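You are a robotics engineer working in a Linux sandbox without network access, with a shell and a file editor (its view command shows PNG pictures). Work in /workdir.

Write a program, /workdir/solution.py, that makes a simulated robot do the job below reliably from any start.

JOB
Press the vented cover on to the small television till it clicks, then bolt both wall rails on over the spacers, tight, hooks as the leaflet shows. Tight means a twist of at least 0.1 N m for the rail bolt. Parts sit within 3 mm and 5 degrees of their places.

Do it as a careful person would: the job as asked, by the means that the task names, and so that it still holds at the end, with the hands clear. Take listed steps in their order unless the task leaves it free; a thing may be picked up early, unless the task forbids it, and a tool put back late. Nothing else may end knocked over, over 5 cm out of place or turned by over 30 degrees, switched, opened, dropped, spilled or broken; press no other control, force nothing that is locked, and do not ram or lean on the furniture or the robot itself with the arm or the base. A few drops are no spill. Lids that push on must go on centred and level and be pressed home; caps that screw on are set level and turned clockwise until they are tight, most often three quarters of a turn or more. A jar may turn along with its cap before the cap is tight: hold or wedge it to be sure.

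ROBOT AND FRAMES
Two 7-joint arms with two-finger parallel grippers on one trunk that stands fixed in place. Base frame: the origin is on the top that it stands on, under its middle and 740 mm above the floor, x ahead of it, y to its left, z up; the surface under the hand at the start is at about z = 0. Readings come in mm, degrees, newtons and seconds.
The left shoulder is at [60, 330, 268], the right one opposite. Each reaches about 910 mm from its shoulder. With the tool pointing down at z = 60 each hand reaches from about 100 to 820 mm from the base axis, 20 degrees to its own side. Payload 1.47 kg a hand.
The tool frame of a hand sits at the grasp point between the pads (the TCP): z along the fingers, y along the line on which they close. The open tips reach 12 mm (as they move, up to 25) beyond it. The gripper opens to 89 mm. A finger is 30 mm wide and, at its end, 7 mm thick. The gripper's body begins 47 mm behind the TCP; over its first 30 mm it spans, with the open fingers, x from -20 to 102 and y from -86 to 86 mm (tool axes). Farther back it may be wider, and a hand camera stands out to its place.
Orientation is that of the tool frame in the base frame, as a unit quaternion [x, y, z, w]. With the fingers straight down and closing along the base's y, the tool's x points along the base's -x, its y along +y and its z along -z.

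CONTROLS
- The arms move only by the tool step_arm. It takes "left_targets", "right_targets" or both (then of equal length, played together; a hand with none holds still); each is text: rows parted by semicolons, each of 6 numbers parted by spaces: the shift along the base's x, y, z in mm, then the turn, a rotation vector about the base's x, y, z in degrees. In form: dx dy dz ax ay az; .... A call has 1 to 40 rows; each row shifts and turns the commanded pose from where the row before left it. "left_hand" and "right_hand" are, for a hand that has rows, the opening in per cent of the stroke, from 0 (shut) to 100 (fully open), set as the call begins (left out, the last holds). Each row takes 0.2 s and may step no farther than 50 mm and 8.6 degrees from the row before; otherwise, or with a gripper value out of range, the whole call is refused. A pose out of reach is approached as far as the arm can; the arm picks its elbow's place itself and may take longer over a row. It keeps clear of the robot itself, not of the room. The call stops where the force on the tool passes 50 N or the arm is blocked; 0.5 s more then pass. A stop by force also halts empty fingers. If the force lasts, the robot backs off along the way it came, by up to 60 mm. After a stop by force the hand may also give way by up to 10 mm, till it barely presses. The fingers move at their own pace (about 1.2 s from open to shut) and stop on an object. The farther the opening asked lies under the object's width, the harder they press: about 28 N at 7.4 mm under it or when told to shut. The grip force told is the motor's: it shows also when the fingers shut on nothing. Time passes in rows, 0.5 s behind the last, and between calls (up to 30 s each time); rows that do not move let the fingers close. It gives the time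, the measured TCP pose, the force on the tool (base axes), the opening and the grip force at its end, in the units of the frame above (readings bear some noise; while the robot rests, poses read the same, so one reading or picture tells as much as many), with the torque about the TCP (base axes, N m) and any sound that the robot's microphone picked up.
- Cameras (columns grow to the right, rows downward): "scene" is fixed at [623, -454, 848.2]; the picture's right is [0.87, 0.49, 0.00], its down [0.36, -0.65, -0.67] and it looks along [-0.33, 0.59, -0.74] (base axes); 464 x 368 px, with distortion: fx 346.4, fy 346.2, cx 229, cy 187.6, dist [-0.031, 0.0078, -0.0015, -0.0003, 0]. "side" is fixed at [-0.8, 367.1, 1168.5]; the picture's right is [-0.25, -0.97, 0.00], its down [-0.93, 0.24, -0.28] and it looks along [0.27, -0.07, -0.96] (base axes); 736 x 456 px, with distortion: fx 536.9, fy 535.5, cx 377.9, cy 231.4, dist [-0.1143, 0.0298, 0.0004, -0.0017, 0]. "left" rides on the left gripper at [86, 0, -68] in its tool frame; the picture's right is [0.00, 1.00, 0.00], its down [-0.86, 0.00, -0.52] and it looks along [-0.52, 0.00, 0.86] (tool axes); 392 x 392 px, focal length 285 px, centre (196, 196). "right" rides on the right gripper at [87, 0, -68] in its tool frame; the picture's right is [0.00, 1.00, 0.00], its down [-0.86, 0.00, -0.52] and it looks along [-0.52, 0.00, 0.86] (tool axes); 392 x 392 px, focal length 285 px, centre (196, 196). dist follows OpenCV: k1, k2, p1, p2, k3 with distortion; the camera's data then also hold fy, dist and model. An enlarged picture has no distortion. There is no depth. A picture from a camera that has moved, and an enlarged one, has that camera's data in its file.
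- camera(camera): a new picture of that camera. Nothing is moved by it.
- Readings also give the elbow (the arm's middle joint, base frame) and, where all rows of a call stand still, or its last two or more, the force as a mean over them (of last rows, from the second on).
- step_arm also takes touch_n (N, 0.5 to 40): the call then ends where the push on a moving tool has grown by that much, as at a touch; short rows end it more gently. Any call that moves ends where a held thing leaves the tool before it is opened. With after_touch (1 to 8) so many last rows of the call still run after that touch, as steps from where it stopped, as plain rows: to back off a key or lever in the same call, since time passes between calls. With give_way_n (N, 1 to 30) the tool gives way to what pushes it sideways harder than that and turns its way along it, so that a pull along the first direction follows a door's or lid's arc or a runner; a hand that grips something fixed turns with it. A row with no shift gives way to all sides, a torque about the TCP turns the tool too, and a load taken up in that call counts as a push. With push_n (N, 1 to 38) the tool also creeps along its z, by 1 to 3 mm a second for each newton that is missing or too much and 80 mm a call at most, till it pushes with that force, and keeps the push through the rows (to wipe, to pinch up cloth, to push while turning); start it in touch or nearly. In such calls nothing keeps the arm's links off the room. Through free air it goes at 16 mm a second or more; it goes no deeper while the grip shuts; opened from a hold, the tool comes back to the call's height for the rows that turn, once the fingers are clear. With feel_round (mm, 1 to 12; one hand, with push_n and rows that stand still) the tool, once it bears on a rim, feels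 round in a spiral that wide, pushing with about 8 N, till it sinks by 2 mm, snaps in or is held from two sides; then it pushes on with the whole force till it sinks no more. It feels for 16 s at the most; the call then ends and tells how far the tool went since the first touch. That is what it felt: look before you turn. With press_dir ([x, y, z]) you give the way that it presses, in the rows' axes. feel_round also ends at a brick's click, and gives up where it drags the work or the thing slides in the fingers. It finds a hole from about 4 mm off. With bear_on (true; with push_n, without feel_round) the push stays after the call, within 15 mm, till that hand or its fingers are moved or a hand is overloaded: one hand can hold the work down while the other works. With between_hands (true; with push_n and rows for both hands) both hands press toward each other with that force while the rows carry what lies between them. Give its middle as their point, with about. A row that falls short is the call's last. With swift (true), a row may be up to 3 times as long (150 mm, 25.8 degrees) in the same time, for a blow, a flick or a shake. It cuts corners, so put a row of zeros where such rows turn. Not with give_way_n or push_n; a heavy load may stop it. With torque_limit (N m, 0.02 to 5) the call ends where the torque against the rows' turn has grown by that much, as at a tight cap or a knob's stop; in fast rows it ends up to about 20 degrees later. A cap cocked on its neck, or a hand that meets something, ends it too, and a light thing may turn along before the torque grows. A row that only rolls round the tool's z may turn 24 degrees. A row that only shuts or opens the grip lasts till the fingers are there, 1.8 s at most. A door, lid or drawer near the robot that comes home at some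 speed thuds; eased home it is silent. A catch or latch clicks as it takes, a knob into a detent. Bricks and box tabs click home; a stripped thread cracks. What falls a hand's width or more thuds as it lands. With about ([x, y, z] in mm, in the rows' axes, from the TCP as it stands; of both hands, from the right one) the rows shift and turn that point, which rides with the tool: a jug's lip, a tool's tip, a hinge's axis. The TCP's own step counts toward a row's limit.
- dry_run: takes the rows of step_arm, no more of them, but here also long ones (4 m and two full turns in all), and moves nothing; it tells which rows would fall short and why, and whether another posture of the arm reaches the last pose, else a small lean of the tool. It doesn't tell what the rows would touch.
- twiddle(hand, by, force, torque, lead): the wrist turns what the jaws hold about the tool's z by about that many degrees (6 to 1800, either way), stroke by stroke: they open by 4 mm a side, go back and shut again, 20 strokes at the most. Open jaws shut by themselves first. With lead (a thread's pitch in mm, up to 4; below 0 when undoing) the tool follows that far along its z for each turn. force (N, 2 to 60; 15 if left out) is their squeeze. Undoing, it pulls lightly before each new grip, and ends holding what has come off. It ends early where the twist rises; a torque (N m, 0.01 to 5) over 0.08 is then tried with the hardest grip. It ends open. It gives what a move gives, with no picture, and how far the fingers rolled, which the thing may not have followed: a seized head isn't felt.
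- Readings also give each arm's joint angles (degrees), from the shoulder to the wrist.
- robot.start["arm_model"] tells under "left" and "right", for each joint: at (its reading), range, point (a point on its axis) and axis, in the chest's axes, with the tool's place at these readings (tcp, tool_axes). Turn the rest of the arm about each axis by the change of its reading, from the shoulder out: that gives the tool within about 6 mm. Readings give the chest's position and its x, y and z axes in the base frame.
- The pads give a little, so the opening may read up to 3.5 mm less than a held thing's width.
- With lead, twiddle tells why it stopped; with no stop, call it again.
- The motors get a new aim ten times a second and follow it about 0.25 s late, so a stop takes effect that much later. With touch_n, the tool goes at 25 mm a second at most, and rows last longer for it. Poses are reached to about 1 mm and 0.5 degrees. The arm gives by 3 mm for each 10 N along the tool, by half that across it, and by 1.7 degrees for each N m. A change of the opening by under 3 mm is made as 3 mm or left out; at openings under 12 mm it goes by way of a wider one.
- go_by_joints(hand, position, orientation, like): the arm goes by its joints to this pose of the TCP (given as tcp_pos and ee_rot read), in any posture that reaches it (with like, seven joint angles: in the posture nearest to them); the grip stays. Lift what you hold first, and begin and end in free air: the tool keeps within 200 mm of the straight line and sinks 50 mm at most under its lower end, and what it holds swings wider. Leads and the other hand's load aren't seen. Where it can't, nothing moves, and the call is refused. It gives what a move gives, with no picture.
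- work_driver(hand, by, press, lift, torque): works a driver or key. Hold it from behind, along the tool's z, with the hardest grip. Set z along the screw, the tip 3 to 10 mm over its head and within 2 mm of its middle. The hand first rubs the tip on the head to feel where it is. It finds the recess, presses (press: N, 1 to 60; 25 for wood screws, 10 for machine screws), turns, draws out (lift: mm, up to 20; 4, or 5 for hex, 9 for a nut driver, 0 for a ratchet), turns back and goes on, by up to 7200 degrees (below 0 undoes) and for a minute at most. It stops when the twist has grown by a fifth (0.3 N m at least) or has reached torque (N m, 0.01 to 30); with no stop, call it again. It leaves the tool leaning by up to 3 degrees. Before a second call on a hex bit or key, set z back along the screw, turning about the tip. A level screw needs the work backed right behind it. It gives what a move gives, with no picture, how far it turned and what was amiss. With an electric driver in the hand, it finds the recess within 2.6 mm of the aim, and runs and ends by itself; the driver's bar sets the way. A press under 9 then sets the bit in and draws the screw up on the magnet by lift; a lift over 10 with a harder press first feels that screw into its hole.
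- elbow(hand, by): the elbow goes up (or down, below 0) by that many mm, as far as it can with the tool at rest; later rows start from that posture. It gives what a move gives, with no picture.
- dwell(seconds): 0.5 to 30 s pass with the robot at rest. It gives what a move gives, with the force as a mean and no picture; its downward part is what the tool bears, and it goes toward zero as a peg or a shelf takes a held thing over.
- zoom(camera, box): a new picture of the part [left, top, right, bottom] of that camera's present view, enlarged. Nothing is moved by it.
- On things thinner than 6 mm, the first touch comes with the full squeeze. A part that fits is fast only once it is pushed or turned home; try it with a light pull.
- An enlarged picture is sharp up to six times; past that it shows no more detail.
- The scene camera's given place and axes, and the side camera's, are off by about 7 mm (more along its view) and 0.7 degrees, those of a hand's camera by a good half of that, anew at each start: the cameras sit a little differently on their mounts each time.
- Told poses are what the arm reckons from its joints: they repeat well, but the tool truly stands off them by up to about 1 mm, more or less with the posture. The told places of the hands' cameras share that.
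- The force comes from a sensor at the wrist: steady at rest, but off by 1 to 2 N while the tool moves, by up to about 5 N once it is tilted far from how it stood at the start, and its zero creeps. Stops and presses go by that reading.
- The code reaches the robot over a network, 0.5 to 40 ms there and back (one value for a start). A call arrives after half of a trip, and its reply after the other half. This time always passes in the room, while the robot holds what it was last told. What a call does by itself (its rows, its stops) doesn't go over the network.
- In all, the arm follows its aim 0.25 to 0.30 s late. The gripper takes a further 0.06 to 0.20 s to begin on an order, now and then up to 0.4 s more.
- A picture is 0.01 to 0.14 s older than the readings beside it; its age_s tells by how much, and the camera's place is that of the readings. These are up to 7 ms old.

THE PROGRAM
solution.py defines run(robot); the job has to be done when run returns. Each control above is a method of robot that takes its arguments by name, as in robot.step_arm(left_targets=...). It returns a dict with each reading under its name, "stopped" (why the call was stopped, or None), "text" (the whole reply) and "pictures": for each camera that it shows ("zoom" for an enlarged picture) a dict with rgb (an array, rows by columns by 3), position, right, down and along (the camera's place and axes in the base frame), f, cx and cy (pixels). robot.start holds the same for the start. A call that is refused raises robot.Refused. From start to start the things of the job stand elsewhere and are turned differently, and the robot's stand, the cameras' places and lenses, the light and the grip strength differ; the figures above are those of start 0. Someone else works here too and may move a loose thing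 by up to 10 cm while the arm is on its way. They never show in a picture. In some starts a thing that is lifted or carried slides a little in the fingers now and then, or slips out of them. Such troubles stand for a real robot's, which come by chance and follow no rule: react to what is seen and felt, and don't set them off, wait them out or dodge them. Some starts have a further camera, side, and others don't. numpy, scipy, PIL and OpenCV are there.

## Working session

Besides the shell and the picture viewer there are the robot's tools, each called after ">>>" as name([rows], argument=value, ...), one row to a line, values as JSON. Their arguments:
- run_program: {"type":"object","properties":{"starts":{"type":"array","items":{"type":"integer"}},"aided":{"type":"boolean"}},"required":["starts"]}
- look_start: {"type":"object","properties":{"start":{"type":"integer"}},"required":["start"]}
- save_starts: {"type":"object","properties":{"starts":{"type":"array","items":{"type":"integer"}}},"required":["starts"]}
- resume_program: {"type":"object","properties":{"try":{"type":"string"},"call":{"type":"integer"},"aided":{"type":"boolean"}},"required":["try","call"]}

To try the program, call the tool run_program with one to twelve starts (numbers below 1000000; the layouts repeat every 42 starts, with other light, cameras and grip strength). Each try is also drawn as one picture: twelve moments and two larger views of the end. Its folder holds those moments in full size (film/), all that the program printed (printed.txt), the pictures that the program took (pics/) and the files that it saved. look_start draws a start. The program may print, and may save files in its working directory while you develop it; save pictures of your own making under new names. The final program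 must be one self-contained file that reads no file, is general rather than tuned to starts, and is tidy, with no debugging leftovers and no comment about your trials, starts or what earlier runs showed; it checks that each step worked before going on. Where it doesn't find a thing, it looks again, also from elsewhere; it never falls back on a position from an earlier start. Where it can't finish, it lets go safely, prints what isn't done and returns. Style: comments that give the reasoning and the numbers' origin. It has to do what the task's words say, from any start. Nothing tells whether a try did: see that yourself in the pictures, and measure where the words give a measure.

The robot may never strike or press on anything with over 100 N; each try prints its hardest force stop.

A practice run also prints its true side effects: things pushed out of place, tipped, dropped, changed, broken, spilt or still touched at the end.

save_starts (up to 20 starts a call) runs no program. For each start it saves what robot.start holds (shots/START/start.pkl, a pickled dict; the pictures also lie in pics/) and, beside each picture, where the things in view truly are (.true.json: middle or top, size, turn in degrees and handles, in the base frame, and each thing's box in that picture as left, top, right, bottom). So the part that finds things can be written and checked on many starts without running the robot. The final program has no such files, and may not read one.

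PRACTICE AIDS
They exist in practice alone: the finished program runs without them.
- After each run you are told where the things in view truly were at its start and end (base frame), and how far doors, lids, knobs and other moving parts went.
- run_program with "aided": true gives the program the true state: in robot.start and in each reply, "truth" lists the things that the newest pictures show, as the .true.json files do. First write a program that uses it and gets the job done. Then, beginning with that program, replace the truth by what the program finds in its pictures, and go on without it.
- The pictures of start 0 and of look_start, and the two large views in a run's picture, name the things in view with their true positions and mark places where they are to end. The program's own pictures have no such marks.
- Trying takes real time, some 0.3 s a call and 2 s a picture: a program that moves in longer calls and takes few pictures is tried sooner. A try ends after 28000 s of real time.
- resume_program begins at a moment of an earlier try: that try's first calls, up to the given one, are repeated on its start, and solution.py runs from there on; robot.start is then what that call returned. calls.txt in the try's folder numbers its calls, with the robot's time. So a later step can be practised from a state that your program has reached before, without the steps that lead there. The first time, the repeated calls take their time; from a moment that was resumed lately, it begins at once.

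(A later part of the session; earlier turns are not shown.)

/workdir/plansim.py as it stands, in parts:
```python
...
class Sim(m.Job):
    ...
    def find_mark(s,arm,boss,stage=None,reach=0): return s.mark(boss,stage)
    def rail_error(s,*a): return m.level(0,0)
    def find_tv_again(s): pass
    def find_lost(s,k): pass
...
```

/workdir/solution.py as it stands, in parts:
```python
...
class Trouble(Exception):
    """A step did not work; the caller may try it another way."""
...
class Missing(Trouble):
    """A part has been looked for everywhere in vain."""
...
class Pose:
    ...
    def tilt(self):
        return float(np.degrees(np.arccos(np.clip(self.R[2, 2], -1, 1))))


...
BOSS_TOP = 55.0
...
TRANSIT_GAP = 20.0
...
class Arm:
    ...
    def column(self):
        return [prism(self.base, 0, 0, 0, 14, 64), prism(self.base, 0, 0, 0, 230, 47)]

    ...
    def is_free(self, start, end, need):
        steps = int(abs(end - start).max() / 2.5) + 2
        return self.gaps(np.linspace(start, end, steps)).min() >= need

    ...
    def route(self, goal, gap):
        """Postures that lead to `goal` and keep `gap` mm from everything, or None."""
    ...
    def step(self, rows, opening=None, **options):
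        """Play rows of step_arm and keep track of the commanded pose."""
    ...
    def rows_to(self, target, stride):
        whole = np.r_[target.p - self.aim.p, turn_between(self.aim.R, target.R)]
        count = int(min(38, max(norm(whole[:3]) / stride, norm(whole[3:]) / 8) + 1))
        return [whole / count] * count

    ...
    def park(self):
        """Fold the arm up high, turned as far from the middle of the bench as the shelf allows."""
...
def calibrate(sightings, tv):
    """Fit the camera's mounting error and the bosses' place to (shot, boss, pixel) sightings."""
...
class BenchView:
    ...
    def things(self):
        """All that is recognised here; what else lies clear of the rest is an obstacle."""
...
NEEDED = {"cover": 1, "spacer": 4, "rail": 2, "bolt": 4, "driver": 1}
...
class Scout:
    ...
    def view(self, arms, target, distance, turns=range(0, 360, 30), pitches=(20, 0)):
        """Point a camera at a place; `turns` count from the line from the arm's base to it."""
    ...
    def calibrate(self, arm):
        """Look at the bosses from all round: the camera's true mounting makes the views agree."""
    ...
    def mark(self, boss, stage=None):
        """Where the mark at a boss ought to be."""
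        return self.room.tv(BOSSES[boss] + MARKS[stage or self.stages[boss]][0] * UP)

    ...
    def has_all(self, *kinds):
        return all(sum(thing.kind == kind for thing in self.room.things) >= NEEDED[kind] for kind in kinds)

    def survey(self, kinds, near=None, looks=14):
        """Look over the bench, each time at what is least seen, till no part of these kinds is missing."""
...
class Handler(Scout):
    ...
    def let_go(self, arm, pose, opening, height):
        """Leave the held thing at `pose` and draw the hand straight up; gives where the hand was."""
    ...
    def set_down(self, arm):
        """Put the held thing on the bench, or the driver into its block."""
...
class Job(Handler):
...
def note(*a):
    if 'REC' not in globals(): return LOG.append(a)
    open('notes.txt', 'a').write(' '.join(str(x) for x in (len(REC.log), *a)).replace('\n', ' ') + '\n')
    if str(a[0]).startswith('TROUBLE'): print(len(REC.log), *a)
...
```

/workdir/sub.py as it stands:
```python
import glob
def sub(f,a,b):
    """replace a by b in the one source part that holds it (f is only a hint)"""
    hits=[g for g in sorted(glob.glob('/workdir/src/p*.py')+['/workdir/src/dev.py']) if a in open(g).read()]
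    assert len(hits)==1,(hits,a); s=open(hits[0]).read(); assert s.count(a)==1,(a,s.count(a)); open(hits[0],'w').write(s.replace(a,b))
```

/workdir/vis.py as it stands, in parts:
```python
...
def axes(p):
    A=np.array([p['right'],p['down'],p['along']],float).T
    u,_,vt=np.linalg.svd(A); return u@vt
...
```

```bash
cd /workdir && cat > /tmp/e.py <<'E'
from sub import sub
sub('','''Units are mm, degrees and newtons. Sizes of parts and furniture were measured in camera pictures;
those of the hand and its limits come from the robot's description.
''','''Units are mm, degrees and newtons. Sizes of parts and furniture were measured in camera pictures;
those of the hand and its limits come from the robot's description. An "agreement" is the share of
a model's outline that lies on an edge in a picture; about half is asked for, as fingers, shadows
and glints may hide the rest. A "cost" only ranks choices, and is 1 for a mild drawback.
''')
sub('','''STROKE = 88.8
SHUT = 0.5              # an opening under this has nothing in it
CAMERA_PLACE =''','''STROKE = 88.8           # the opening read with the fingers wide
SHUT = 0.5              # an opening under this has nothing in it
# The hand cameras' nominal mounting in the tool frame; the columns are right, down and along.
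CAMERA_PLACE =''')
sub('','''JOINT_MARGIN = 4.0
''','''JOINT_MARGIN = 4.0      # kept from the joints' ends, for the small moves that follow a planned one
''')
sub('','''    """The hand as balls (x, y, z, radius) in the tool frame; the first 32 are the fingers."""
''','''    """The hand as balls (x, y, z, radius) in the tool frame.

    The first 32 are the fingers, 30 wide and 7 thick at their ends. Their links, the gripper's
    body, the camera and the wrist follow.
    """
''')
sub('','''BOSS_TOP = 55.0
BOSSES =''','''BOSS_TOP = 55.0         # the set's four threaded bosses stand in the usual 100 mm square
BOSSES =''')
sub('','''TRANSIT_GAP = 20.0
''','''TRANSIT_GAP = 20.0      # on the way: the arm's model is good to 6 mm, a part's place to about 10
''')
sub('','''    def column(self):
''','''    def column(self):
        """The post that carries the shoulder, and its flange on the bench."""
''')
sub('','''    def is_free(self, start, end, need):
        steps = int(abs(end - start).max() / 2.5) + 2
''','''    def is_free(self, start, end, need):
        steps = int(abs(end - start).max() / 2.5) + 2       # some 20 mm apart at the hand
''')
sub('','''        route = self.route(goal, TRANSIT_GAP) or self.route(goal, TRANSIT_GAP / 2.5)
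''','''        route = self.route(goal, TRANSIT_GAP) or self.route(goal, 8)    # the last resort of a hemmed-in arm
''')
sub('','''    def rows_to(self, target, stride):
''','''    def rows_to(self, target, stride):
        """Equal rows to a pose, within step_arm's limits of 40 rows and 8.6 degrees a row."""
''')
sub('','''PICTURE = 392
FOCAL = 284.6
''','''PICTURE = 392           # a hand camera's width and height in pixels,
FOCAL = 284.6           # and its nominal focal length; each picture tells its own
''')
sub('','''class Shot:
    rgb''','''class Shot:
    """A picture, with the poses of the tool and of the calibrated camera when it was taken."""

    rgb''')
sub('','''class Thing:
    kind''','''class Thing:
    """A part, a tool or an obstacle, where it was last seen or left."""

    kind''')
sub('','''class Pose:
    p: np''','''class Pose:
    """A place and its axes. Calling it maps points out of its frame; `*` chains two poses."""

    p: np''')
sub('','''class Arm:
    def __init__''','''class Arm:
    """One arm with its hand and camera: what it may touch, its moves and its pictures."""

    def __init__''')
sub('','''class Grasp:
    arm: Arm''','''class Grasp:
    """A planned way to take a thing."""

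    arm: Arm''')
sub('','''    width: float
    opening: float
    q: np.ndarray = None
''','''    width: float        # of the thing between the pads
    opening: float      # of the fingers on their way in
    q: np.ndarray       # the posture from which the hand goes in
''')
sub('','''class Job(Handler):
    def seat(self, kind, *bosses):
''','''class Job(Handler):
    """The steps of the job. Each checks its own result and raises Trouble if that is not right."""

    def seat(self, kind, *bosses):
        """The pose of a part in its place, midway between these bosses."""
''')
sub('','''        if spread > 1.0:    # the arm's own errors leave up to 0.4 mm
''','''        if spread > 1.0:    # more than the error of the arm's told poses
''')
sub('','''            if len(sightings) < 14:
''','''            if len(sightings) < 14:     # of 32; fewer cannot be trusted to fix ten unknowns
''')
sub('','''        top, shots = self.room.tv([0, 0, BOSS_TOP]), []
''','''        top, shots = self.room.tv([0, 0, BOSS_TOP]), []
        # Turning the hand shows the mount's shift; changing slant and distance tells it from its tilt.
''')
sub('','''ATTEMPTS = 8
''','''ATTEMPTS = 8            # for each step: enough for three different grips
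''')
sub('','''        # The driver's clutch clicks when the bolt is tight. Its bit is then 2.7 mm in the head.
''','''        # The bolt needs about five turns. The driver's clutch then slips, far over the 0.1 N m asked
        # for, with the bit 2.7 mm in the head.
''')
sub('','''        # A loose head would leave the tip at -2.3; a driver that rocks in the fingers misleads by 3.
''','''        # On a loose bolt the depth would be -2.3. Two degrees of rock in the fingers look like 3 mm.
''')
sub('','''            except Trouble as trouble:
                if isinstance(trouble, Missing)''','''            except Exception as trouble:    # also a fit that fails on a useless picture
                if isinstance(trouble, Missing)''')
sub('','''            with suppress(Trouble):
                if isinstance(reason, Shifted):''','''            with suppress(Exception):
                if isinstance(reason, Shifted):''')
sub('','''        except Trouble as trouble:
            print(f"Stopped, as''','''        except Exception as trouble:        # whatever it was, the hands still have to come clear
            print(f"Stopped, as''')
sub('','''            if arm.held:
                with suppress(Trouble):
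                    self.set_down(arm)
            with suppress(Trouble):
                arm.park()''','''            if arm.held:
                with suppress(Exception):
                    self.set_down(arm)
            with suppress(Trouble):
                arm.park()''')
sub('','''                note("TROUBLE", step.__name__, arguments, trouble)
''','''                note("TROUBLE", step.__name__, arguments, trouble if isinstance(trouble, Trouble) else "CRASH " + traceback.format_exc()[-600:])
''')
E
PYTHONPATH=/workdir python3 /tmp/e.py && python3 final.py && grep -n "#" solution.py | wc -l && sed -n '/^class Job/,$p' solution.py | tail -95
```

```text
[] 2131 lines
143
        self.let_go(arm, seat, 14, 40)
        head = self.find_mark(arm, boss, "bolt")
        if head is None:
            raise Trouble("the bolt is not in its hole")
        self.stages[boss] = "bolt"

    def tighten(self, boss):
        heads = [self.room.tv * Pose(place + MARKS["bolt"][0] * UP) for place in BOSSES]
        arm = self.fetch("driver", heads)
        head = self.bring(arm, heads[boss])
        head = head.shifted(self.sight(arm, boss, reach=12))
        self.hold_at(arm, head, 6, within=0.7)
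        # The bolt needs about five turns. The driver's clutch then slips, far over the 0.1 N m asked
        # for, with the bit 2.7 mm in the head.
        reply = self.link("work_driver", hand=arm.side, by=3600, press=12, lift=4)
        arm.aim = arm.pose
        tool, depth = arm.pose, MARKS["tight"][0] - arm.load.p[2]
        arm.move(arm.aim * level(0, 0, -7), stride=0.7)     # eased out: a jerk can drag the set along
        arm.rise(OVER_SEAT["driver"], stride=10)
        arm.aim = arm.pose
        self.measure_grip(arm)      # the driver may have slid in the fingers on its way down
        depth = max(depth, MARKS["tight"][0] - (tool * arm.grip).p[2])
        # On a loose bolt the depth would be -2.3. Two degrees of rock in the fingers look like 3 mm.
        if "twist has grown" not in reply["text"] or depth < -1:
            raise Trouble("the bolt was not driven home")
        self.stages[boss] = "tight"

    def put_driver_back(self):
        for arm in self.arms:
            if arm.held:
                self.set_down(arm)

    def persist(self, step, *arguments):
        """Try a step till it works, with a fresh look or a fresh grip after each failure."""
        reason = None
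        for attempt in range(ATTEMPTS):
            try:
                return step(*arguments)
            except Exception as trouble:    # also a fit that fails on a useless picture
                if isinstance(trouble, Missing) and isinstance(reason, Missing):
                    raise
                reason = trouble
            with suppress(Trouble):
                self.back_off()
            with suppress(Exception):
                if isinstance(reason, Shifted):
                    self.find_tv_again()
                for arm in self.arms:
                    if arm.held and attempt % 3 == 2:
                        self.set_down(arm)
        raise reason

    def back_off(self):
        """Draw the hands up from the work."""
        for arm in self.arms:
            lowest = arm.load.p[2] if arm.held else arm.fingertips()
            if lowest < 110:
                arm.rise(8, stride=2)
                arm.rise(110 - lowest, stride=15)
                arm.aim = arm.pose
            self.check_hold(arm)

    def prepare(self):
        for arm in self.arms:       # clear of the driver and the leaflet, wherever they are
            arm.rise(max(1.0, 330 - arm.pose.p[2]))
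        self.find_tv()
        for arm in self.arms:
            self.calibrate(arm)
        self.survey(NEEDED)
        self.room.surveyed = True

    def run(self):
        steps = [("find the television and the parts", self.prepare), ("press the cover on", self.fit_cover)]
        steps += [(f"set spacer {i + 1}", self.fit_spacer, i) for i in range(4)]
        steps += [("lay the left rail", self.fit_rail, 2, 3), ("lay the right rail", self.fit_rail, 0, 1)]
        steps += [(f"put in bolt {i + 1}", self.fit_bolt, i) for i in range(4)]
        steps += [(f"tighten bolt {i + 1}", self.tighten, i) for i in range(4)]
        steps += [("put the driver back", self.put_driver_back)]
        try:
            while steps:
                self.persist(*steps[0][1:])
                steps.pop(0)
            print("Done: the cover is on and both rails are bolted tight.")
        except Exception as trouble:        # whatever it was, the hands still have to come clear
            print(f"Stopped, as {trouble}. Not done:", ", ".join(name for name, *_ in steps))
        for arm in self.arms:
            if arm.held:
                with suppress(Exception):
                    self.set_down(arm)
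            with suppress(Trouble):
                arm.park()


def run(robot):
    Job(robot).run()
```

```bash
cd /workdir && cat > /tmp/marg.py <<'E'
import glob,re,numpy as np,collections
np.set_printoptions(precision=2,suppress=True,linewidth=200)
D=collections.defaultdict(list)
for f in sorted(glob.glob('runs/03[125-9]_start*/notes.txt')+glob.glob('runs/04*/notes.txt')):
    L=[l.split() for l in open(f)]
    for a,b in zip(L,L[1:]):
        if a[1]=='ring': D['ring '+(b[3] if b[1]=='mark' else b[1])].append((float(a[2]),float(a[3])))
        if a[1]=='slot': D['slot'].append((float(a[2]),float(a[3])))
        if a[1]=='measure': D['measure '+a[2]].append((float(a[3]),0))
        if a[1]=='in' : D['hand '+a[3]+a[4]].append((float(a[-1]),0))
for k,v in sorted(D.items()):
    v=np.array(v); print(k,len(v),np.sort(v[:,0])[:6],np.percentile(v[:,0],[5,50]),'|',np.sort(v[:,1])[:6] if v[:,1].any() else '')
E
python3 /tmp/marg.py
```

```text
hand bolt0 286 [0.46 0.52 0.55 0.57 0.59 0.61] [0.7  0.89] | 
hand bolt1 579 [0.55 0.59 0.64 0.64 0.66 0.66] [0.71 0.93] | 
hand cover1 147 [0.44 0.44 0.44 0.44 0.45 0.45] [0.46 0.6 ] | 
hand driver0 70 [1. 1. 1. 1. 1. 1.] [1. 1.] | 
hand driver1 698 [0.81 0.88 0.94 0.94 1.   1.  ] [1. 1.] | 
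hand rail1 282 [0.46 0.64 0.65 0.67 0.68 0.68] [0.79 0.98] | 
hand spacer0 287 [0.34 0.36 0.54 0.63 0.64 0.64] [0.73 0.91] | 
hand spacer1 577 [0.57 0.57 0.59 0.6  0.64 0.66] [0.73 0.89] | 
measure bolt 581 [0.52 0.56 0.56 0.58 0.6  0.61] [0.63 0.71] | 
measure cover 156 [0.01 0.01 0.03 0.04 0.67 0.69] [0.7  0.91] | 
measure driver 148 [0. 0. 0. 0. 0. 0.] [0.35 1.  ] | 
measure rail 320 [0.   0.   0.   0.   0.16 0.19] [0.9  0.99] | 
measure spacer 596 [0. 0. 0. 0. 0. 0.] [0.96 1.  ] | 
ring bolt 563 [0.55 0.68 0.72 0.75 0.75 0.75] [0.82 0.93] | [0.76 0.83 0.87 0.89 0.92 0.98]
ring boss 287 [0.85 0.95 1.   1.   1.   1.  ] [1. 1.] | [0.17 0.19 0.21 0.22 0.22 0.22]
ring hole 70 [0.7  0.72 0.72 0.72 0.72 0.72] [0.72 0.8 ] | [1.02 1.03 1.04 1.04 1.04 1.04]
ring spacer 428 [0.78 0.78 0.8  0.8  0.82 0.82] [0.85 1.  ] | [0.67 0.69 0.69 0.7  0.72 0.74]
slot 598 [0.46 0.48 0.63 0.65 0.67 0.7 ] [0.76 0.99] | [0.14 0.36 0.54 0.57 0.57 0.68]
```

```bash
cd /workdir && cat > /tmp/e.py <<'E'
from sub import sub
sub('','''        arm.held.fitted = True
        self.let_go(arm, seat, 14, 40)
        head = self.find_mark(arm, boss, "bolt")
        if head is None:
            raise Trouble("the bolt is not in its hole")
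        self.stages[boss] = "bolt"
''','''        thing, thing.fitted = arm.held, True
        self.let_go(arm, seat, 14, 40)
        if self.find_mark(arm, boss, "bolt") is None:
            with suppress(Trouble):     # a glint may hide its head, so look from elsewhere too
                self.view([arm], self.mark(boss), 220, pitches=(25, 10))
            if self.find_mark(arm, boss, "bolt") is None:
                self.room.things.remove(thing)
                self.lost_at = seat.p
                raise Trouble("the bolt is not in its hole")
        self.stages[boss] = "bolt"
''')
sub('','''        thing, width, thing.fitted = arm.held, arm.width, True
''','''        thing, width = arm.held, arm.width
        thing.fitted = True
''')
sub('','''        thing, thing.fitted = arm.held, True
''','''        thing = arm.held
        thing.fitted = True
''')
sub('','''            self.calibrate(arm)
        self.survey(NEEDED)
        self.room.surveyed = True
''','''            self.calibrate(arm)

    def find_parts(self):
        self.survey(NEEDED)
        if not self.has_all("driver"):      # it stands so high that no hand may go low till it is found
            raise Missing("the electric driver was not found")
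        self.room.surveyed = True
''')
sub('','''        steps = [("find the television and the parts", self.prepare), ("press the cover on", self.fit_cover)]
''','''        steps = [("find the television", self.prepare), ("find the parts", self.find_parts),
                 ("press the cover on", self.fit_cover)]
''')
E
PYTHONPATH=/workdir python3 /tmp/e.py && sed -i 's/    def find_tv_again(s): pass/    def find_tv_again(s): pass\n    def find_parts(s): pass/' plansim.py && python3 final.py && cp solution.py final_1010.py
```

```text
[] 2142 lines
```

>>> run_program(starts=[299,300,301,302,303,304,305,306,307,308,309,310])

```text
start 299: the program ran to its end; ended at 607 s after 438 calls; force stops 0; side effects: none; picture: runs/039_start299/film.png
truly, at the start (base frame, mm): rail spacer middle [387.0, 661.0, 7.0], turned -140.0 degrees; rail spacer middle [473.0, 513.0, 7.0], turned 98.0 degrees; rail spacer middle [328.0, 728.0, 7.0], turned -126.0 degrees; rail spacer middle [406.0, 504.0, 7.0], turned -6.0 degrees; short wall rail middle [63.0, -154.0, 13.0], turned 9.0 degrees; short wall rail middle [146.0, 83.0, 13.0], turned 15.0 degrees; vented cover middle [267.0, 601.0, 19.0], turned -99.0 degrees; rail bolt middle [366.0, -271.0, 13.0], turned -158.0 degrees; rail bolt middle [340.0, -165.0, 13.0], turned -49.0 degrees; rail bolt middle [305.0, -128.0, 13.0], turned 76.0 degrees; electric cross screwdriver middle [429.0, -122.0, 159.0], turned -63.0 degrees; way bar (green end pushed in: it drives in; red: o middle [425.0, -124.0, 108.0], slid to 5.0 (shut -5.0, open 5.0); tool block middle [430.0, -121.0, 35.0], turned -63.0 degrees; job card middle [-20.0, 1032.0, 208.0], turned 0.0 degrees; leaflet middle [631.0, 210.0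, 133.0], turned -90.0 degrees; small television middle [357.0, 210.0, 33.0], turned -90.0 degrees
truly, at the end (base frame, mm): rail spacer middle [400.0, 159.0, 62.0], turned 158.0 degrees; rail spacer middle [300.0, 259.0, 62.0], turned 53.0 degrees; rail spacer middle [300.0, 160.0, 62.0], turned 99.0 degrees; rail spacer middle [400.0, 260.0, 62.0], turned -111.0 degrees; short wall rail middle [350.0, 160.0, 82.0], turned -90.0 degrees; short wall rail middle [349.0, 260.0, 82.0], turned -90.0 degrees; vented cover middle [350.0, 210.0, 56.0], turned -90.0 degrees; rail bolt middle [300.0, 160.0, 62.0], turned -152.0 degrees; rail bolt middle [400.0, 160.0, 62.0], turned -123.0 degrees; rail bolt middle [300.0, 260.0, 62.0], turned 135.0 degrees
truly, parts that move: way bar (green end pushed in: it drives in; red: o slides from -5 (shut) to 5 (open) mm: 5 at the start, 5 to 5 on the way, 5 at the end; electric cross screwdriver shaft turns from 0 (shut) to 360 (open) degrees: 0 at the start, -7654.2 to 0 on the way, -7654.2 at the end
Done: the cover is on and both rails are bolted tight.

start 300: the program ran to its end; ended at 580 s after 423 calls; force stops 0; side effects: none; picture: runs/039_start300/film.png
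truly, at the start (base frame, mm): rail spacer middle [342.0, 402.0, 7.0], turned -116.0 degrees; rail spacer middle [433.0, 428.0, 7.0], turned 116.0 degrees; rail spacer middle [196.0, 388.0, 7.0], turned 175.0 degrees; rail spacer middle [127.0, 269.0, 7.0], turned -129.0 degrees; short wall rail middle [302.0, -189.0, 13.0], turned -92.0 degrees; short wall rail middle [432.0, -412.0, 13.0], turned -71.0 degrees; vented cover middle [274.0, 550.0, 19.0], turned -62.0 degrees; rail bolt middle [209.0, -399.0, 13.0], turned 138.0 degrees; rail bolt middle [364.0, -243.0, 13.0], turned -122.0 degrees; rail bolt middle [397.0, -285.0, 13.0], turned -10.0 degrees; rail bolt middle [129.0, -49.0, 13.0], turned -146.0 degrees; cross screwdriver middle [575.0, 459.0, 15.0], turned -68.0 degrees; small television middle [357.0, 110.0, 33.0], turned -90.0 degrees; leaflet middle [631.0, 110.0, 133.0], turned -90.0 degrees; electric cross screwdriver middle [538.0, -242.0, 159.0], turned -65.0 degrees; way bar (green end pushed in: it drives in; red: o middle [534.0, -244.0, 108.0], slid to 5.0 (shut -5.0, open 5.0)
truly, at the end (base frame, mm): rail spacer middle [401.0, 60.0, 62.0], turned -169.0 degrees; rail spacer middle [301.0, 60.0, 62.0], turned 11.0 degrees; rail spacer middle [300.0, 161.0, 62.0], turned 115.0 degrees; rail spacer middle [400.0, 160.0, 62.0], turned -115.0 degrees; short wall rail middle [350.0, 161.0, 82.0], turned -90.0 degrees; short wall rail middle [351.0, 60.0, 82.0], turned -90.0 degrees; vented cover middle [350.0, 110.0, 56.0], turned -90.0 degrees; rail bolt middle [300.0, 60.0, 62.0], turned 93.0 degrees; rail bolt middle [300.0, 160.0, 62.0], turned 146.0 degrees; rail bolt middle [400.0, 60.0, 62.0], turned -27.0 degrees; rail bolt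 middle [400.0, 160.0, 62.0], turned 141.0 degrees
truly, parts that move: way bar (green end pushed in: it drives in; red: o slides from -5 (shut) to 5 (open) mm: 5 at the start, 5 to 5 on the way, 5 at the end; electric cross screwdriver shaft turns from 0 (shut) to 360 (open) degrees: 0 at the start, -7696.9 to 0 on the way, -7696.9 at the end
Done: the cover is on and both rails are bolted tight.

start 301: the program ran to its end; ended at 468 s after 389 calls; force stops 0; side effects: wt rail0 is still touched; picture: runs/039_start301/film.png
truly, at the start (base frame, mm): rail spacer middle [307.0, 701.0, 7.0], turned -52.0 degrees; rail spacer middle [390.0, 476.0, 7.0], turned -38.0 degrees; rail spacer middle [400.0, 595.0, 7.0], turned -77.0 degrees; rail spacer middle [458.0, 568.0, 7.0], turned -77.0 degrees; short wall rail middle [306.0, -89.0, 13.0], turned -91.0 degrees; short wall rail middle [332.0, -154.0, 13.0], turned 98.0 degrees; vented cover middle [177.0, 546.0, 19.0], turned 83.0 degrees; rail bolt middle [57.0, -49.0, 13.0], turned -158.0 degrees; rail bolt middle [527.0, -238.0, 13.0], turned -45.0 degrees; rail bolt middle [163.0, -106.0, 13.0], turned -130.0 degrees; rail bolt middle [322.0, -304.0, 13.0], turned -133.0 degrees; electric cross screwdriver middle [522.0, -131.0, 159.0], turned -60.0 degrees; way bar (green end pushed in: it drives in; red: o middle [518.0, -134.0, 108.0], slid to 5.0 (shut -5.0, open 5.0); electric cross screwdriver shaft middle [523.0, -131.0, 55.0], turned to 0.0 degrees (shut 0.0, open 360.0); tool block middle [523.0, -131.0, 35.0], turned -60.0 degrees; leaflet middle [631.0, 210.0, 133.0], turned -90.0 degrees
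truly, at the end (base frame, mm): rail spacer middle [300.0, 160.0, 62.0], turned -136.0 degrees; rail spacer middle [401.0, 259.0, 62.0], turned -53.0 degrees; rail spacer middle [300.0, 261.0, 62.0], turned -62.0 degrees; rail spacer middle [400.0, 160.0, 62.0], turned 153.0 degrees; short wall rail middle [122.0, 561.0, 433.0], turned 165.0 degrees; short wall rail middle [351.0, 259.0, 82.0], turned -90.0 degrees; vented cover middle [350.0, 210.0, 56.0], turned -90.0 degrees; rail bolt middle [57.0, -49.0, 13.0], turned -158.0 degrees; rail bolt middle [527.0, -238.0, 13.0], turned -45.0 degrees; rail bolt middle [163.0, -106.0, 13.0], turned -130.0 degrees; rail bolt middle [322.0, -304.0, 13.0], turned -133.0 degrees
truly, parts that move: way bar (green end pushed in: it drives in; red: o slides from -5 (shut) to 5 (open) mm: 5 at the start, 5 to 5 on the way, 5 at the end; electric cross screwdriver shaft turns from 0 (shut) to 360 (open) degrees: 0 at the start, 0 to 0 on the way, 0 at the end
Stopped, as the rail's slots are not over the spacers. Not done: lay the right rail, put in bolt 1, put in bolt 2, put in bolt 3, put in bolt 4, tighten bolt 1, tighten bolt 2, tighten bolt 3, tighten bolt 4, put the driver back

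start 302: the program ran to its end; ended at 563 s after 394 calls; force stops 0; side effects: none; picture: runs/039_start302/film.png
truly, at the start (base frame, mm): rail spacer middle [525.0, 398.0, 7.0], turned -119.0 degrees; rail spacer middle [469.0, 482.0, 7.0], turned -14.0 degrees; rail spacer middle [342.0, 379.0, 7.0], turned 114.0 degrees; rail spacer middle [372.0, 527.0, 7.0], turned 147.0 degrees; short wall rail middle [266.0, -215.0, 13.0], turned -103.0 degrees; short wall rail middle [415.0, -399.0, 13.0], turned 71.0 degrees; vented cover middle [164.0, 545.0, 19.0], turned -167.0 degrees; rail bolt middle [411.0, -176.0, 13.0], turned -26.0 degrees; rail bolt middle [419.0, -239.0, 13.0], turned 161.0 degrees; rail bolt middle [438.0, -313.0, 13.0], turned -4.0 degrees; rail bolt middle [117.0, -155.0, 13.0], turned 49.0 degrees; electric cross screwdriver middle [528.0, -199.0, 159.0], turned -119.0 degrees; way bar (green end pushed in: it drives in; red: o middle [524.0, -197.0, 108.0], slid to 5.0 (shut -5.0, open 5.0); leaflet middle [627.0, 123.0, 133.0], turned -89.0 degrees; electric cross screwdriver shaft middle [528.0, -199.0, 55.0], turned to 0.0 degrees (shut 0.0, open 360.0); tool block middle [529.0, -200.0, 35.0], turned -119.0 degrees
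truly, at the end (base frame, mm): rail spacer middle [400.0, 60.0, 62.0], turned -179.0 degrees; rail spacer middle [300.0, 60.0, 62.0], turned -30.0 degrees; rail spacer middle [401.0, 160.0, 62.0], turned 84.0 degrees; rail spacer middle [300.0, 160.0, 62.0], turned 86.0 degrees; short wall rail middle [351.0, 160.0, 82.0], turned -91.0 degrees; short wall rail middle [350.0, 60.0, 82.0], turned -90.0 degrees; vented cover middle [350.0, 110.0, 56.0], turned -90.0 degrees; rail bolt middle [300.0, 160.0, 62.0], turned -99.0 degrees; rail bolt middle [400.0, 60.0, 62.0], turned 99.0 degrees; rail bolt middle [300.0, 60.0, 62.0], turned 9.0 degrees; rail bolt middle [400.0, 160.0, 62.0], turned -55.0 degrees; coin middle [170.0, 892.0, 209.0], turned -90.0 degrees; coin middle [120.0, 902.0, 209.0], turned -90.0 degrees
truly, parts that move: way bar (green end pushed in: it drives in; red: o slides from -5 (shut) to 5 (open) mm: 5 at the start, 5 to 5 on the way, 5 at the end; electric cross screwdriver shaft turns from 0 (shut) to 360 (open) degrees: 0 at the start, -7652.9 to 0 on the way, -7652.9 at the end
Done: the cover is on and both rails are bolted tight.

start 303: the program ran to its end; ended at 594 s after 431 calls; force stops 0; side effects: none; picture: runs/039_start303/film.png
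truly, at the start (base frame, mm): rail spacer middle [376.0, 497.0, 7.0], turned -127.0 degrees; rail spacer middle [484.0, 488.0, 7.0], turned 52.0 degrees; rail spacer middle [415.0, 525.0, 7.0], turned -123.0 degrees; rail spacer middle [508.0, 430.0, 7.0], turned 166.0 degrees; short wall rail middle [219.0, -482.0, 13.0], turned 60.0 degrees; short wall rail middle [279.0, -357.0, 13.0], turned 88.0 degrees; vented cover middle [229.0, 422.0, 19.0], turned -69.0 degrees; rail bolt middle [209.0, -276.0, 13.0], turned -89.0 degrees; rail bolt middle [152.0, -248.0, 13.0], turned -153.0 degrees; rail bolt middle [426.0, -410.0, 13.0], turned 131.0 degrees; rail bolt middle [403.0, -289.0, 13.0], turned -120.0 degrees; electric cross screwdriver middle [511.0, -334.0, 159.0], turned -99.0 degrees; small television middle [357.0, 10.0, 33.0], turned -90.0 degrees; way bar (green end pushed in: it drives in; red: o middle [507.0, -333.0, 108.0], slid to 5.0 (shut -5.0, open 5.0); leaflet middle [631.0, 10.0, 133.0], turned -90.0 degrees; cross screwdriver middle [621.0, 363.0, 15.0], turned -60.0 degrees
truly, at the end (base frame, mm): rail spacer middle [300.0, 59.0, 62.0], turned 144.0 degrees; rail spacer middle [400.0, -41.0, 62.0], turned -22.0 degrees; rail spacer middle [401.0, 59.0, 62.0], turned 132.0 degrees; rail spacer middle [300.0, -41.0, 62.0], turned 92.0 degrees; short wall rail middle [350.0, 59.0, 82.0], turned -90.0 degrees; short wall rail middle [349.0, -41.0, 82.0], turned -90.0 degrees; vented cover middle [350.0, 10.0, 56.0], turned -90.0 degrees; rail bolt middle [300.0, 60.0, 62.0], turned -45.0 degrees; rail bolt middle [400.0, 60.0, 62.0], turned 56.0 degrees; rail bolt middle [300.0, -40.0, 62.0], turned 178.0 degrees; rail bolt middle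 [400.0, -40.0, 62.0], turned -121.0 degrees; coin middle [170.0, 792.0, 209.0], turned -90.0 degrees; coin middle [120.0, 802.0, 209.0], turned -90.0 degrees
truly, parts that move: way bar (green end pushed in: it drives in; red: o slides from -5 (shut) to 5 (open) mm: 5 at the start, 5 to 5 on the way, 5 at the end; electric cross screwdriver shaft turns from 0 (shut) to 360 (open) degrees: 0 at the start, -7675.4 to 0 on the way, -7675.4 at the end
Done: the cover is on and both rails are bolted tight.

start 304: the program ran to its end; ended at 612 s after 434 calls; force stops 0; side effects: none; picture: runs/039_start304/film.png
truly, at the start (base frame, mm): rail spacer middle [463.0, 583.0, 7.0], turned 12.0 degrees; rail spacer middle [401.0, 553.0, 7.0], turned -19.0 degrees; rail spacer middle [454.0, 484.0, 7.0], turned -145.0 degrees; rail spacer middle [336.0, 624.0, 7.0], turned -59.0 degrees; short wall rail middle [359.0, -184.0, 13.0], turned -93.0 degrees; short wall rail middle [290.0, -254.0, 13.0], turned 81.0 degrees; vented cover middle [244.0, 469.0, 19.0], turned -65.0 degrees; rail bolt middle [447.0, -294.0, 13.0], turned 82.0 degrees; rail bolt middle [478.0, -360.0, 13.0], turned 40.0 degrees; rail bolt middle [146.0, -218.0, 13.0], turned 50.0 degrees; rail bolt middle [84.0, -100.0, 13.0], turned -63.0 degrees; electric cross screwdriver middle [555.0, -205.0, 159.0], turned -106.0 degrees; way bar (green end pushed in: it drives in; red: o middle [551.0, -204.0, 108.0], slid to 5.0 (shut -5.0, open 5.0); leaflet middle [631.0, 110.0, 133.0], turned -90.0 degrees; electric cross screwdriver shaft middle [556.0, -205.0, 55.0], turned to 0.0 degrees (shut 0.0, open 360.0); small television middle [357.0, 110.0, 33.0], turned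 -90.0 degrees
truly, at the end (base frame, mm): rail spacer middle [300.0, 60.0, 62.0], turned -108.0 degrees; rail spacer middle [300.0, 160.0, 62.0], turned -95.0 degrees; rail spacer middle [401.0, 161.0, 62.0], turned 96.0 degrees; rail spacer middle [400.0, 61.0, 62.0], turned -104.0 degrees; short wall rail middle [350.0, 60.0, 82.0], turned -90.0 degrees; short wall rail middle [350.0, 160.0, 82.0], turned -90.0 degrees; vented cover middle [350.0, 110.0, 56.0], turned -90.0 degrees; rail bolt middle [400.0, 60.0, 62.0], turned -1.0 degrees; rail bolt middle [300.0, 60.0, 62.0], turned 114.0 degrees; rail bolt middle [300.0, 160.0, 62.0], turned -70.0 degrees; rail bolt middle [400.0, 160.0, 62.0], turned 177.0 degrees
truly, parts that move: way bar (green end pushed in: it drives in; red: o slides from -5 (shut) to 5 (open) mm: 5 at the start, 5 to 5 on the way, 5 at the end; electric cross screwdriver shaft turns from 0 (shut) to 360 (open) degrees: 0 at the start, -7804.6 to 0 on the way, -7804.6 at the end
Done: the cover is on and both rails are bolted tight.

start 305: the program ran to its end; ended at 914 s after 657 calls; force stops 0; side effects: none; picture: runs/039_start305/film.png
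truly, at the start (base frame, mm): rail spacer middle [274.0, 758.0, 7.0], turned -166.0 degrees; rail spacer middle [331.0, 729.0, 7.0], turned -108.0 degrees; rail spacer middle [398.0, 535.0, 7.0], turned -139.0 degrees; rail spacer middle [557.0, 754.0, 7.0], turned -162.0 degrees; short wall rail middle [377.0, -101.0, 13.0], turned -96.0 degrees; short wall rail middle [101.0, -98.0, 13.0], turned 1.0 degrees; vented cover middle [249.0, 555.0, 19.0], turned 177.0 degrees; electric cross screwdriver middle [581.0, -122.0, 159.0], turned -95.0 degrees; coin middle [120.0, 1002.0, 209.0], turned -90.0 degrees; coin middle [170.0, 992.0, 209.0], turned -90.0 degrees; leaflet middle [628.0, 192.0, 133.0], turned -91.0 degrees; way bar (green end pushed in: it drives in; red: o middle [576.0, -121.0, 108.0], slid to 5.0 (shut -5.0, open 5.0); small television middle [357.0, 210.0, 33.0], turned -90.0 degrees; electric cross screwdriver shaft middle [582.0, -122.0, 55.0], turned to 0.0 degrees (shut 0.0, open 360.0); tool block middle [582.0, -122.0, 35.0], turned -95.0 degrees
truly, at the end (base frame, mm): rail spacer middle [400.0, 160.0, 62.0], turned 164.0 degrees; rail spacer middle [301.0, 160.0, 62.0], turned -160.0 degrees; rail spacer middle [300.0, 260.0, 62.0], turned 146.0 degrees; rail spacer middle [401.0, 260.0, 62.0], turned 154.0 degrees; short wall rail middle [352.0, 260.0, 82.0], turned -90.0 degrees; short wall rail middle [351.0, 160.0, 82.0], turned -90.0 degrees; vented cover middle [350.0, 210.0, 56.0], turned -90.0 degrees
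truly, parts that move: way bar (green end pushed in: it drives in; red: o slides from -5 (shut) to 5 (open) mm: 5 at the start, 5 to 5 on the way, 5 at the end; electric cross screwdriver shaft turns from 0 (shut) to 360 (open) degrees: 0 at the start, -7664.6 to 0 on the way, -7664.6 at the end
Done: the cover is on and both rails are bolted tight.

start 306: the program ran to its end; ended at 566 s after 384 calls; force stops 0; side effects: none; picture: runs/039_start306/film.png
truly, at the start (base frame, mm): rail spacer middle [461.0, 411.0, 7.0], turned 1.0 degrees; rail spacer middle [448.0, 492.0, 7.0], turned 174.0 degrees; rail spacer middle [412.0, 514.0, 7.0], turned -115.0 degrees; short wall rail middle [322.0, -173.0, 13.0], turned -88.0 degrees; short wall rail middle [300.0, -259.0, 13.0], turned 86.0 degrees; vented cover middle [293.0, 471.0, 19.0], turned -174.0 degrees; rail bolt middle [433.0, -240.0, 13.0], turned 65.0 degrees; rail bolt middle [244.0, -403.0, 13.0], turned 113.0 degrees; rail bolt middle [177.0, -26.0, 13.0], turned -148.0 degrees; rail bolt middle [232.0, -353.0, 13.0], turned 116.0 degrees; electric cross screwdriver middle [509.0, -221.0, 159.0], turned -95.0 degrees; way bar (green end pushed in: it drives in; red: o middle [504.0, -220.0, 108.0], slid to 5.0 (shut -5.0, open 5.0); electric cross screwdriver shaft middle [510.0, -221.0, 55.0], turned to 0.0 degrees (shut 0.0, open 360.0); small television middle [357.0, 110.0, 33.0], turned -90.0 degrees; tool block middle [510.0, -221.0, 35.0], turned -95.0 degrees; leaflet middle [631.0, 110.0, 133.0], turned -90.0 degrees
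truly, at the end (base frame, mm): rail spacer middle [300.0, 160.0, 62.0], turned -96.0 degrees; rail spacer middle [300.0, 59.0, 62.0], turned 100.0 degrees; rail spacer middle [400.0, 60.0, 62.0], turned 126.0 degrees; short wall rail middle [350.0, 60.0, 82.0], turned -90.0 degrees; short wall rail middle [350.0, 159.0, 82.0], turned -90.0 degrees; vented cover middle [350.0, 110.0, 56.0], turned -90.0 degrees; rail bolt middle [300.0, 160.0, 62.0], turned -26.0 degrees; rail bolt middle [300.0, 60.0, 62.0], turned 67.0 degrees; rail bolt middle [400.0, 160.0, 62.0], turned 90.0 degrees; rail bolt middle [400.0, 60.0, 62.0], turned 57.0 degrees
truly, parts that move: way bar (green end pushed in: it drives in; red: o slides from -5 (shut) to 5 (open) mm: 5 at the start, 5 to 5 on the way, 5 at the end; electric cross screwdriver shaft turns from 0 (shut) to 360 (open) degrees: 0 at the start, -8522.6 to 0 on the way, -8522.6 at the end
Done: the cover is on and both rails are bolted tight.

start 307: the program ran to its end; ended at 640 s after 453 calls; force stops 0; side effects: none; picture: runs/039_start307/film.png
truly, at the start (base frame, mm): rail spacer middle [435.0, 286.0, 7.0], turned -32.0 degrees; rail spacer middle [181.0, 79.0, 7.0], turned 59.0 degrees; rail spacer middle [415.0, 94.0, 7.0], turned 151.0 degrees; rail spacer middle [301.0, 88.0, 7.0], turned 1.0 degrees; short wall rail middle [332.0, -477.0, 13.0], turned -89.0 degrees; short wall rail middle [80.0, -507.0, 13.0], turned -167.0 degrees; vented cover middle [280.0, 246.0, 19.0], turned -128.0 degrees; rail bolt middle [427.0, -528.0, 13.0], turned 42.0 degrees; rail bolt middle [478.0, -484.0, 13.0], turned -119.0 degrees; rail bolt middle [481.0, -565.0, 13.0], turned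 -53.0 degrees; rail bolt middle [469.0, -605.0, 13.0], turned -139.0 degrees; electric cross screwdriver middle [555.0, -490.0, 159.0], turned -75.0 degrees; way bar (green end pushed in: it drives in; red: o middle [550.0, -492.0, 108.0], slid to 5.0 (shut -5.0, open 5.0); small television middle [357.0, -190.0, 33.0], turned -90.0 degrees; electric cross screwdriver shaft middle [556.0, -490.0, 55.0], turned to 0.0 degrees (shut 0.0, open 360.0); leaflet middle [631.0, -190.0, 133.0], turned -90.0 degrees
truly, at the end (base frame, mm): rail spacer middle [299.0, -241.0, 62.0], turned -121.0 degrees; rail spacer middle [301.0, -141.0, 62.0], turned -7.0 degrees; rail spacer middle [399.0, -140.0, 62.0], turned 66.0 degrees; rail spacer middle [401.0, -241.0, 62.0], turned -14.0 degrees; short wall rail middle [350.0, -141.0, 82.0], turned -90.0 degrees; short wall rail middle [351.0, -240.0, 82.0], turned -90.0 degrees; vented cover middle [350.0, -190.0, 56.0], turned -90.0 degrees; rail bolt middle [300.0, -140.0, 62.0], turned 32.0 degrees; rail bolt middle [400.0, -140.0, 62.0], turned -18.0 degrees; rail bolt middle [400.0, -240.0, 62.0], turned -12.0 degrees; rail bolt middle [300.0, -240.0, 62.0], turned -149.0 degrees
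truly, parts that move: way bar (green end pushed in: it drives in; red: o slides from -5 (shut) to 5 (open) mm: 5 at the start, 5 to 5 on the way, 5 at the end; electric cross screwdriver shaft turns from 0 (shut) to 360 (open) degrees: 0 at the start, -7675.1 to 0 on the way, -7675.1 at the end
Done: the cover is on and both rails are bolted tight.

start 308: the program ran to its end; ended at 564 s after 411 calls; force stops 0; side effects: none; picture: runs/039_start308/film.png
truly, at the start (base frame, mm): rail spacer middle [431.0, 581.0, 7.0], turned -37.0 degrees; rail spacer middle [424.0, 435.0, 7.0], turned 98.0 degrees; rail spacer middle [456.0, 673.0, 7.0], turned 22.0 degrees; rail spacer middle [60.0, 224.0, 7.0], turned -85.0 degrees; short wall rail middle [310.0, -187.0, 13.0], turned -91.0 degrees; short wall rail middle [385.0, -361.0, 13.0], turned 106.0 degrees; vented cover middle [210.0, 524.0, 19.0], turned -107.0 degrees; rail bolt middle [109.0, -125.0, 13.0], turned 136.0 degrees; rail bolt middle [281.0, -250.0, 13.0], turned -112.0 degrees; rail bolt middle [158.0, -265.0, 13.0], turned 170.0 degrees; rail bolt middle [187.0, -270.0, 13.0], turned -61.0 degrees; leaflet middle [581.0, 110.0, 133.0], turned -90.0 degrees; small television middle [307.0, 110.0, 33.0], turned -90.0 degrees; electric cross screwdriver middle [468.0, -214.0, 159.0], turned -85.0 degrees; cross screwdriver middle [538.0, 463.0, 15.0], turned -100.0 degrees; way bar (green end pushed in: it drives in; red: o middle [463.0, -214.0, 108.0], slid to 5.0 (shut -5.0, open 5.0)
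truly, at the end (base frame, mm): rail spacer middle [250.0, 59.0, 62.0], turned -68.0 degrees; rail spacer middle [349.0, 59.0, 62.0], turned 24.0 degrees; rail spacer middle [351.0, 159.0, 62.0], turned -31.0 degrees; short wall rail middle [300.0, 60.0, 82.0], turned -90.0 degrees; short wall rail middle [301.0, 160.0, 82.0], turned -90.0 degrees; vented cover middle [300.0, 110.0, 56.0], turned -90.0 degrees; coin middle [120.0, 892.0, 209.0], turned -90.0 degrees; coin middle [70.0, 902.0, 209.0], turned -90.0 degrees
truly, parts that move: way bar (green end pushed in: it drives in; red: o slides from -5 (shut) to 5 (open) mm: 5 at the start, 5 to 5 on the way, 5 at the end; electric cross screwdriver shaft turns from 0 (shut) to 360 (open) degrees: 0 at the start, -7671.4 to 0 on the way, -7671.4 at the end
Done: the cover is on and both rails are bolted tight.

start 309: the program ran to its end; ended at 568 s after 418 calls; force stops 0; side effects: none; picture: runs/039_start309/film.png
truly, at the start (base frame, mm): rail spacer middle [526.0, 466.0, 7.0], turned -74.0 degrees; rail spacer middle [366.0, 309.0, 7.0], turned -84.0 degrees; rail spacer middle [467.0, 433.0, 7.0], turned 22.0 degrees; rail spacer middle [531.0, 369.0, 7.0], turned 24.0 degrees; short wall rail middle [191.0, -223.0, 13.0], turned 84.0 degrees; short wall rail middle [321.0, -292.0, 13.0], turned 91.0 degrees; vented cover middle [310.0, 420.0, 19.0], turned -87.0 degrees; rail bolt middle [184.0, -448.0, 13.0], turned 164.0 degrees; rail bolt middle [431.0, -435.0, 13.0], turned 70.0 degrees; rail bolt middle [488.0, -376.0, 13.0], turned 17.0 degrees; rail bolt middle [176.0, -329.0, 13.0], turned -154.0 degrees; electric cross screwdriver middle [506.0, -269.0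, 159.0], turned -57.0 degrees; small television middle [357.0, 60.0, 33.0], turned -90.0 degrees; leaflet middle [631.0, 43.0, 133.0], turned -90.0 degrees; electric cross screwdriver shaft middle [506.0, -269.0, 55.0], turned to 0.0 degrees (shut 0.0, open 360.0); tool block middle [507.0, -268.0, 35.0], turned -57.0 degrees
truly, at the end (base frame, mm): rail spacer middle [300.0, 10.0, 62.0], turned -150.0 degrees; rail spacer middle [400.0, 109.0, 62.0], turned -143.0 degrees; rail spacer middle [301.0, 109.0, 62.0], turned -37.0 degrees; rail spacer middle [401.0, 10.0, 62.0], turned -21.0 degrees; short wall rail middle [351.0, 10.0, 82.0], turned -90.0 degrees; short wall rail middle [350.0, 110.0, 82.0], turned -90.0 degrees; vented cover middle [351.0, 60.0, 56.0], turned -90.0 degrees; rail bolt middle [301.0, 110.0, 62.0], turned 134.0 degrees; rail bolt middle [300.0, 10.0, 62.0], turned 160.0 degrees; rail bolt middle [400.0, 10.0, 62.0], turned 49.0 degrees; rail bolt middle [401.0, 110.0, 62.0], turned 116.0 degrees
truly, parts that move: electric cross screwdriver shaft turns from 0 (shut) to 360 (open) degrees: 0 at the start, -7661.7 to 0 on the way, -7661.7 at the end; way bar (green end pushed in: it drives in; red: o slides from -5 (shut) to 5 (open) mm: 5 at the start, 5 to 5 on the way, 5 at the end
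Done: the cover is on and both rails are bolted tight.

start 310: the program ran to its end; ended at 587 s after 407 calls; force stops 0; side effects: none; picture: runs/039_start310/film.png
truly, at the start (base frame, mm): rail spacer middle [524.0, 516.0, 7.0], turned 5.0 degrees; rail spacer middle [458.0, 665.0, 7.0], turned -75.0 degrees; rail spacer middle [449.0, 439.0, 7.0], turned -165.0 degrees; rail spacer middle [491.0, 472.0, 7.0], turned 12.0 degrees; short wall rail middle [292.0, -157.0, 13.0], turned 89.0 degrees; short wall rail middle [330.0, -248.0, 13.0], turned 89.0 degrees; vented cover middle [217.0, 483.0, 19.0], turned 11.0 degrees; rail bolt middle [421.0, -197.0, 13.0], turned 47.0 degrees; rail bolt middle [262.0, -393.0, 13.0], turned -13.0 degrees; rail bolt middle [86.0, -181.0, 13.0], turned 15.0 degrees; rail bolt middle [203.0, -210.0, 13.0], turned 105.0 degrees; leaflet middle [631.0, 110.0, 133.0], turned -90.0 degrees; electric cross screwdriver middle [494.0, -210.0, 159.0], turned -77.0 degrees; way bar (green end pushed in: it drives in; red: o middle [489.0, -211.0, 108.0], slid to 5.0 (shut -5.0, open 5.0); small television middle [357.0, 110.0, 33.0], turned -90.0 degrees; tool block middle [495.0, -210.0, 35.0], turned -77.0 degrees
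truly, at the end (base frame, mm): rail spacer middle [400.0, 60.0, 62.0], turned -39.0 degrees; rail spacer middle [300.0, 60.0, 62.0], turned -165.0 degrees; rail spacer middle [401.0, 159.0, 62.0], turned 106.0 degrees; rail spacer middle [301.0, 160.0, 62.0], turned 12.0 degrees; short wall rail middle [351.0, 59.0, 82.0], turned -90.0 degrees; short wall rail middle [352.0, 159.0, 82.0], turned -90.0 degrees; vented cover middle [350.0, 109.0, 56.0], turned -90.0 degrees; rail bolt middle [400.0, 59.0, 62.0], turned -29.0 degrees; coin middle [170.0, 892.0, 209.0], turned -90.0 degrees; coin middle [120.0, 902.0, 209.0], turned -90.0 degrees
truly, parts that move: way bar (green end pushed in: it drives in; red: o slides from -5 (shut) to 5 (open) mm: 5 at the start, 5 to 5 on the way, 5 at the end; electric cross screwdriver shaft turns from 0 (shut) to 360 (open) degrees: 0 at the start, -8553.1 to 0 on the way, -8553.1 at the end
Done: the cover is on and both rails are bolted tight.
```

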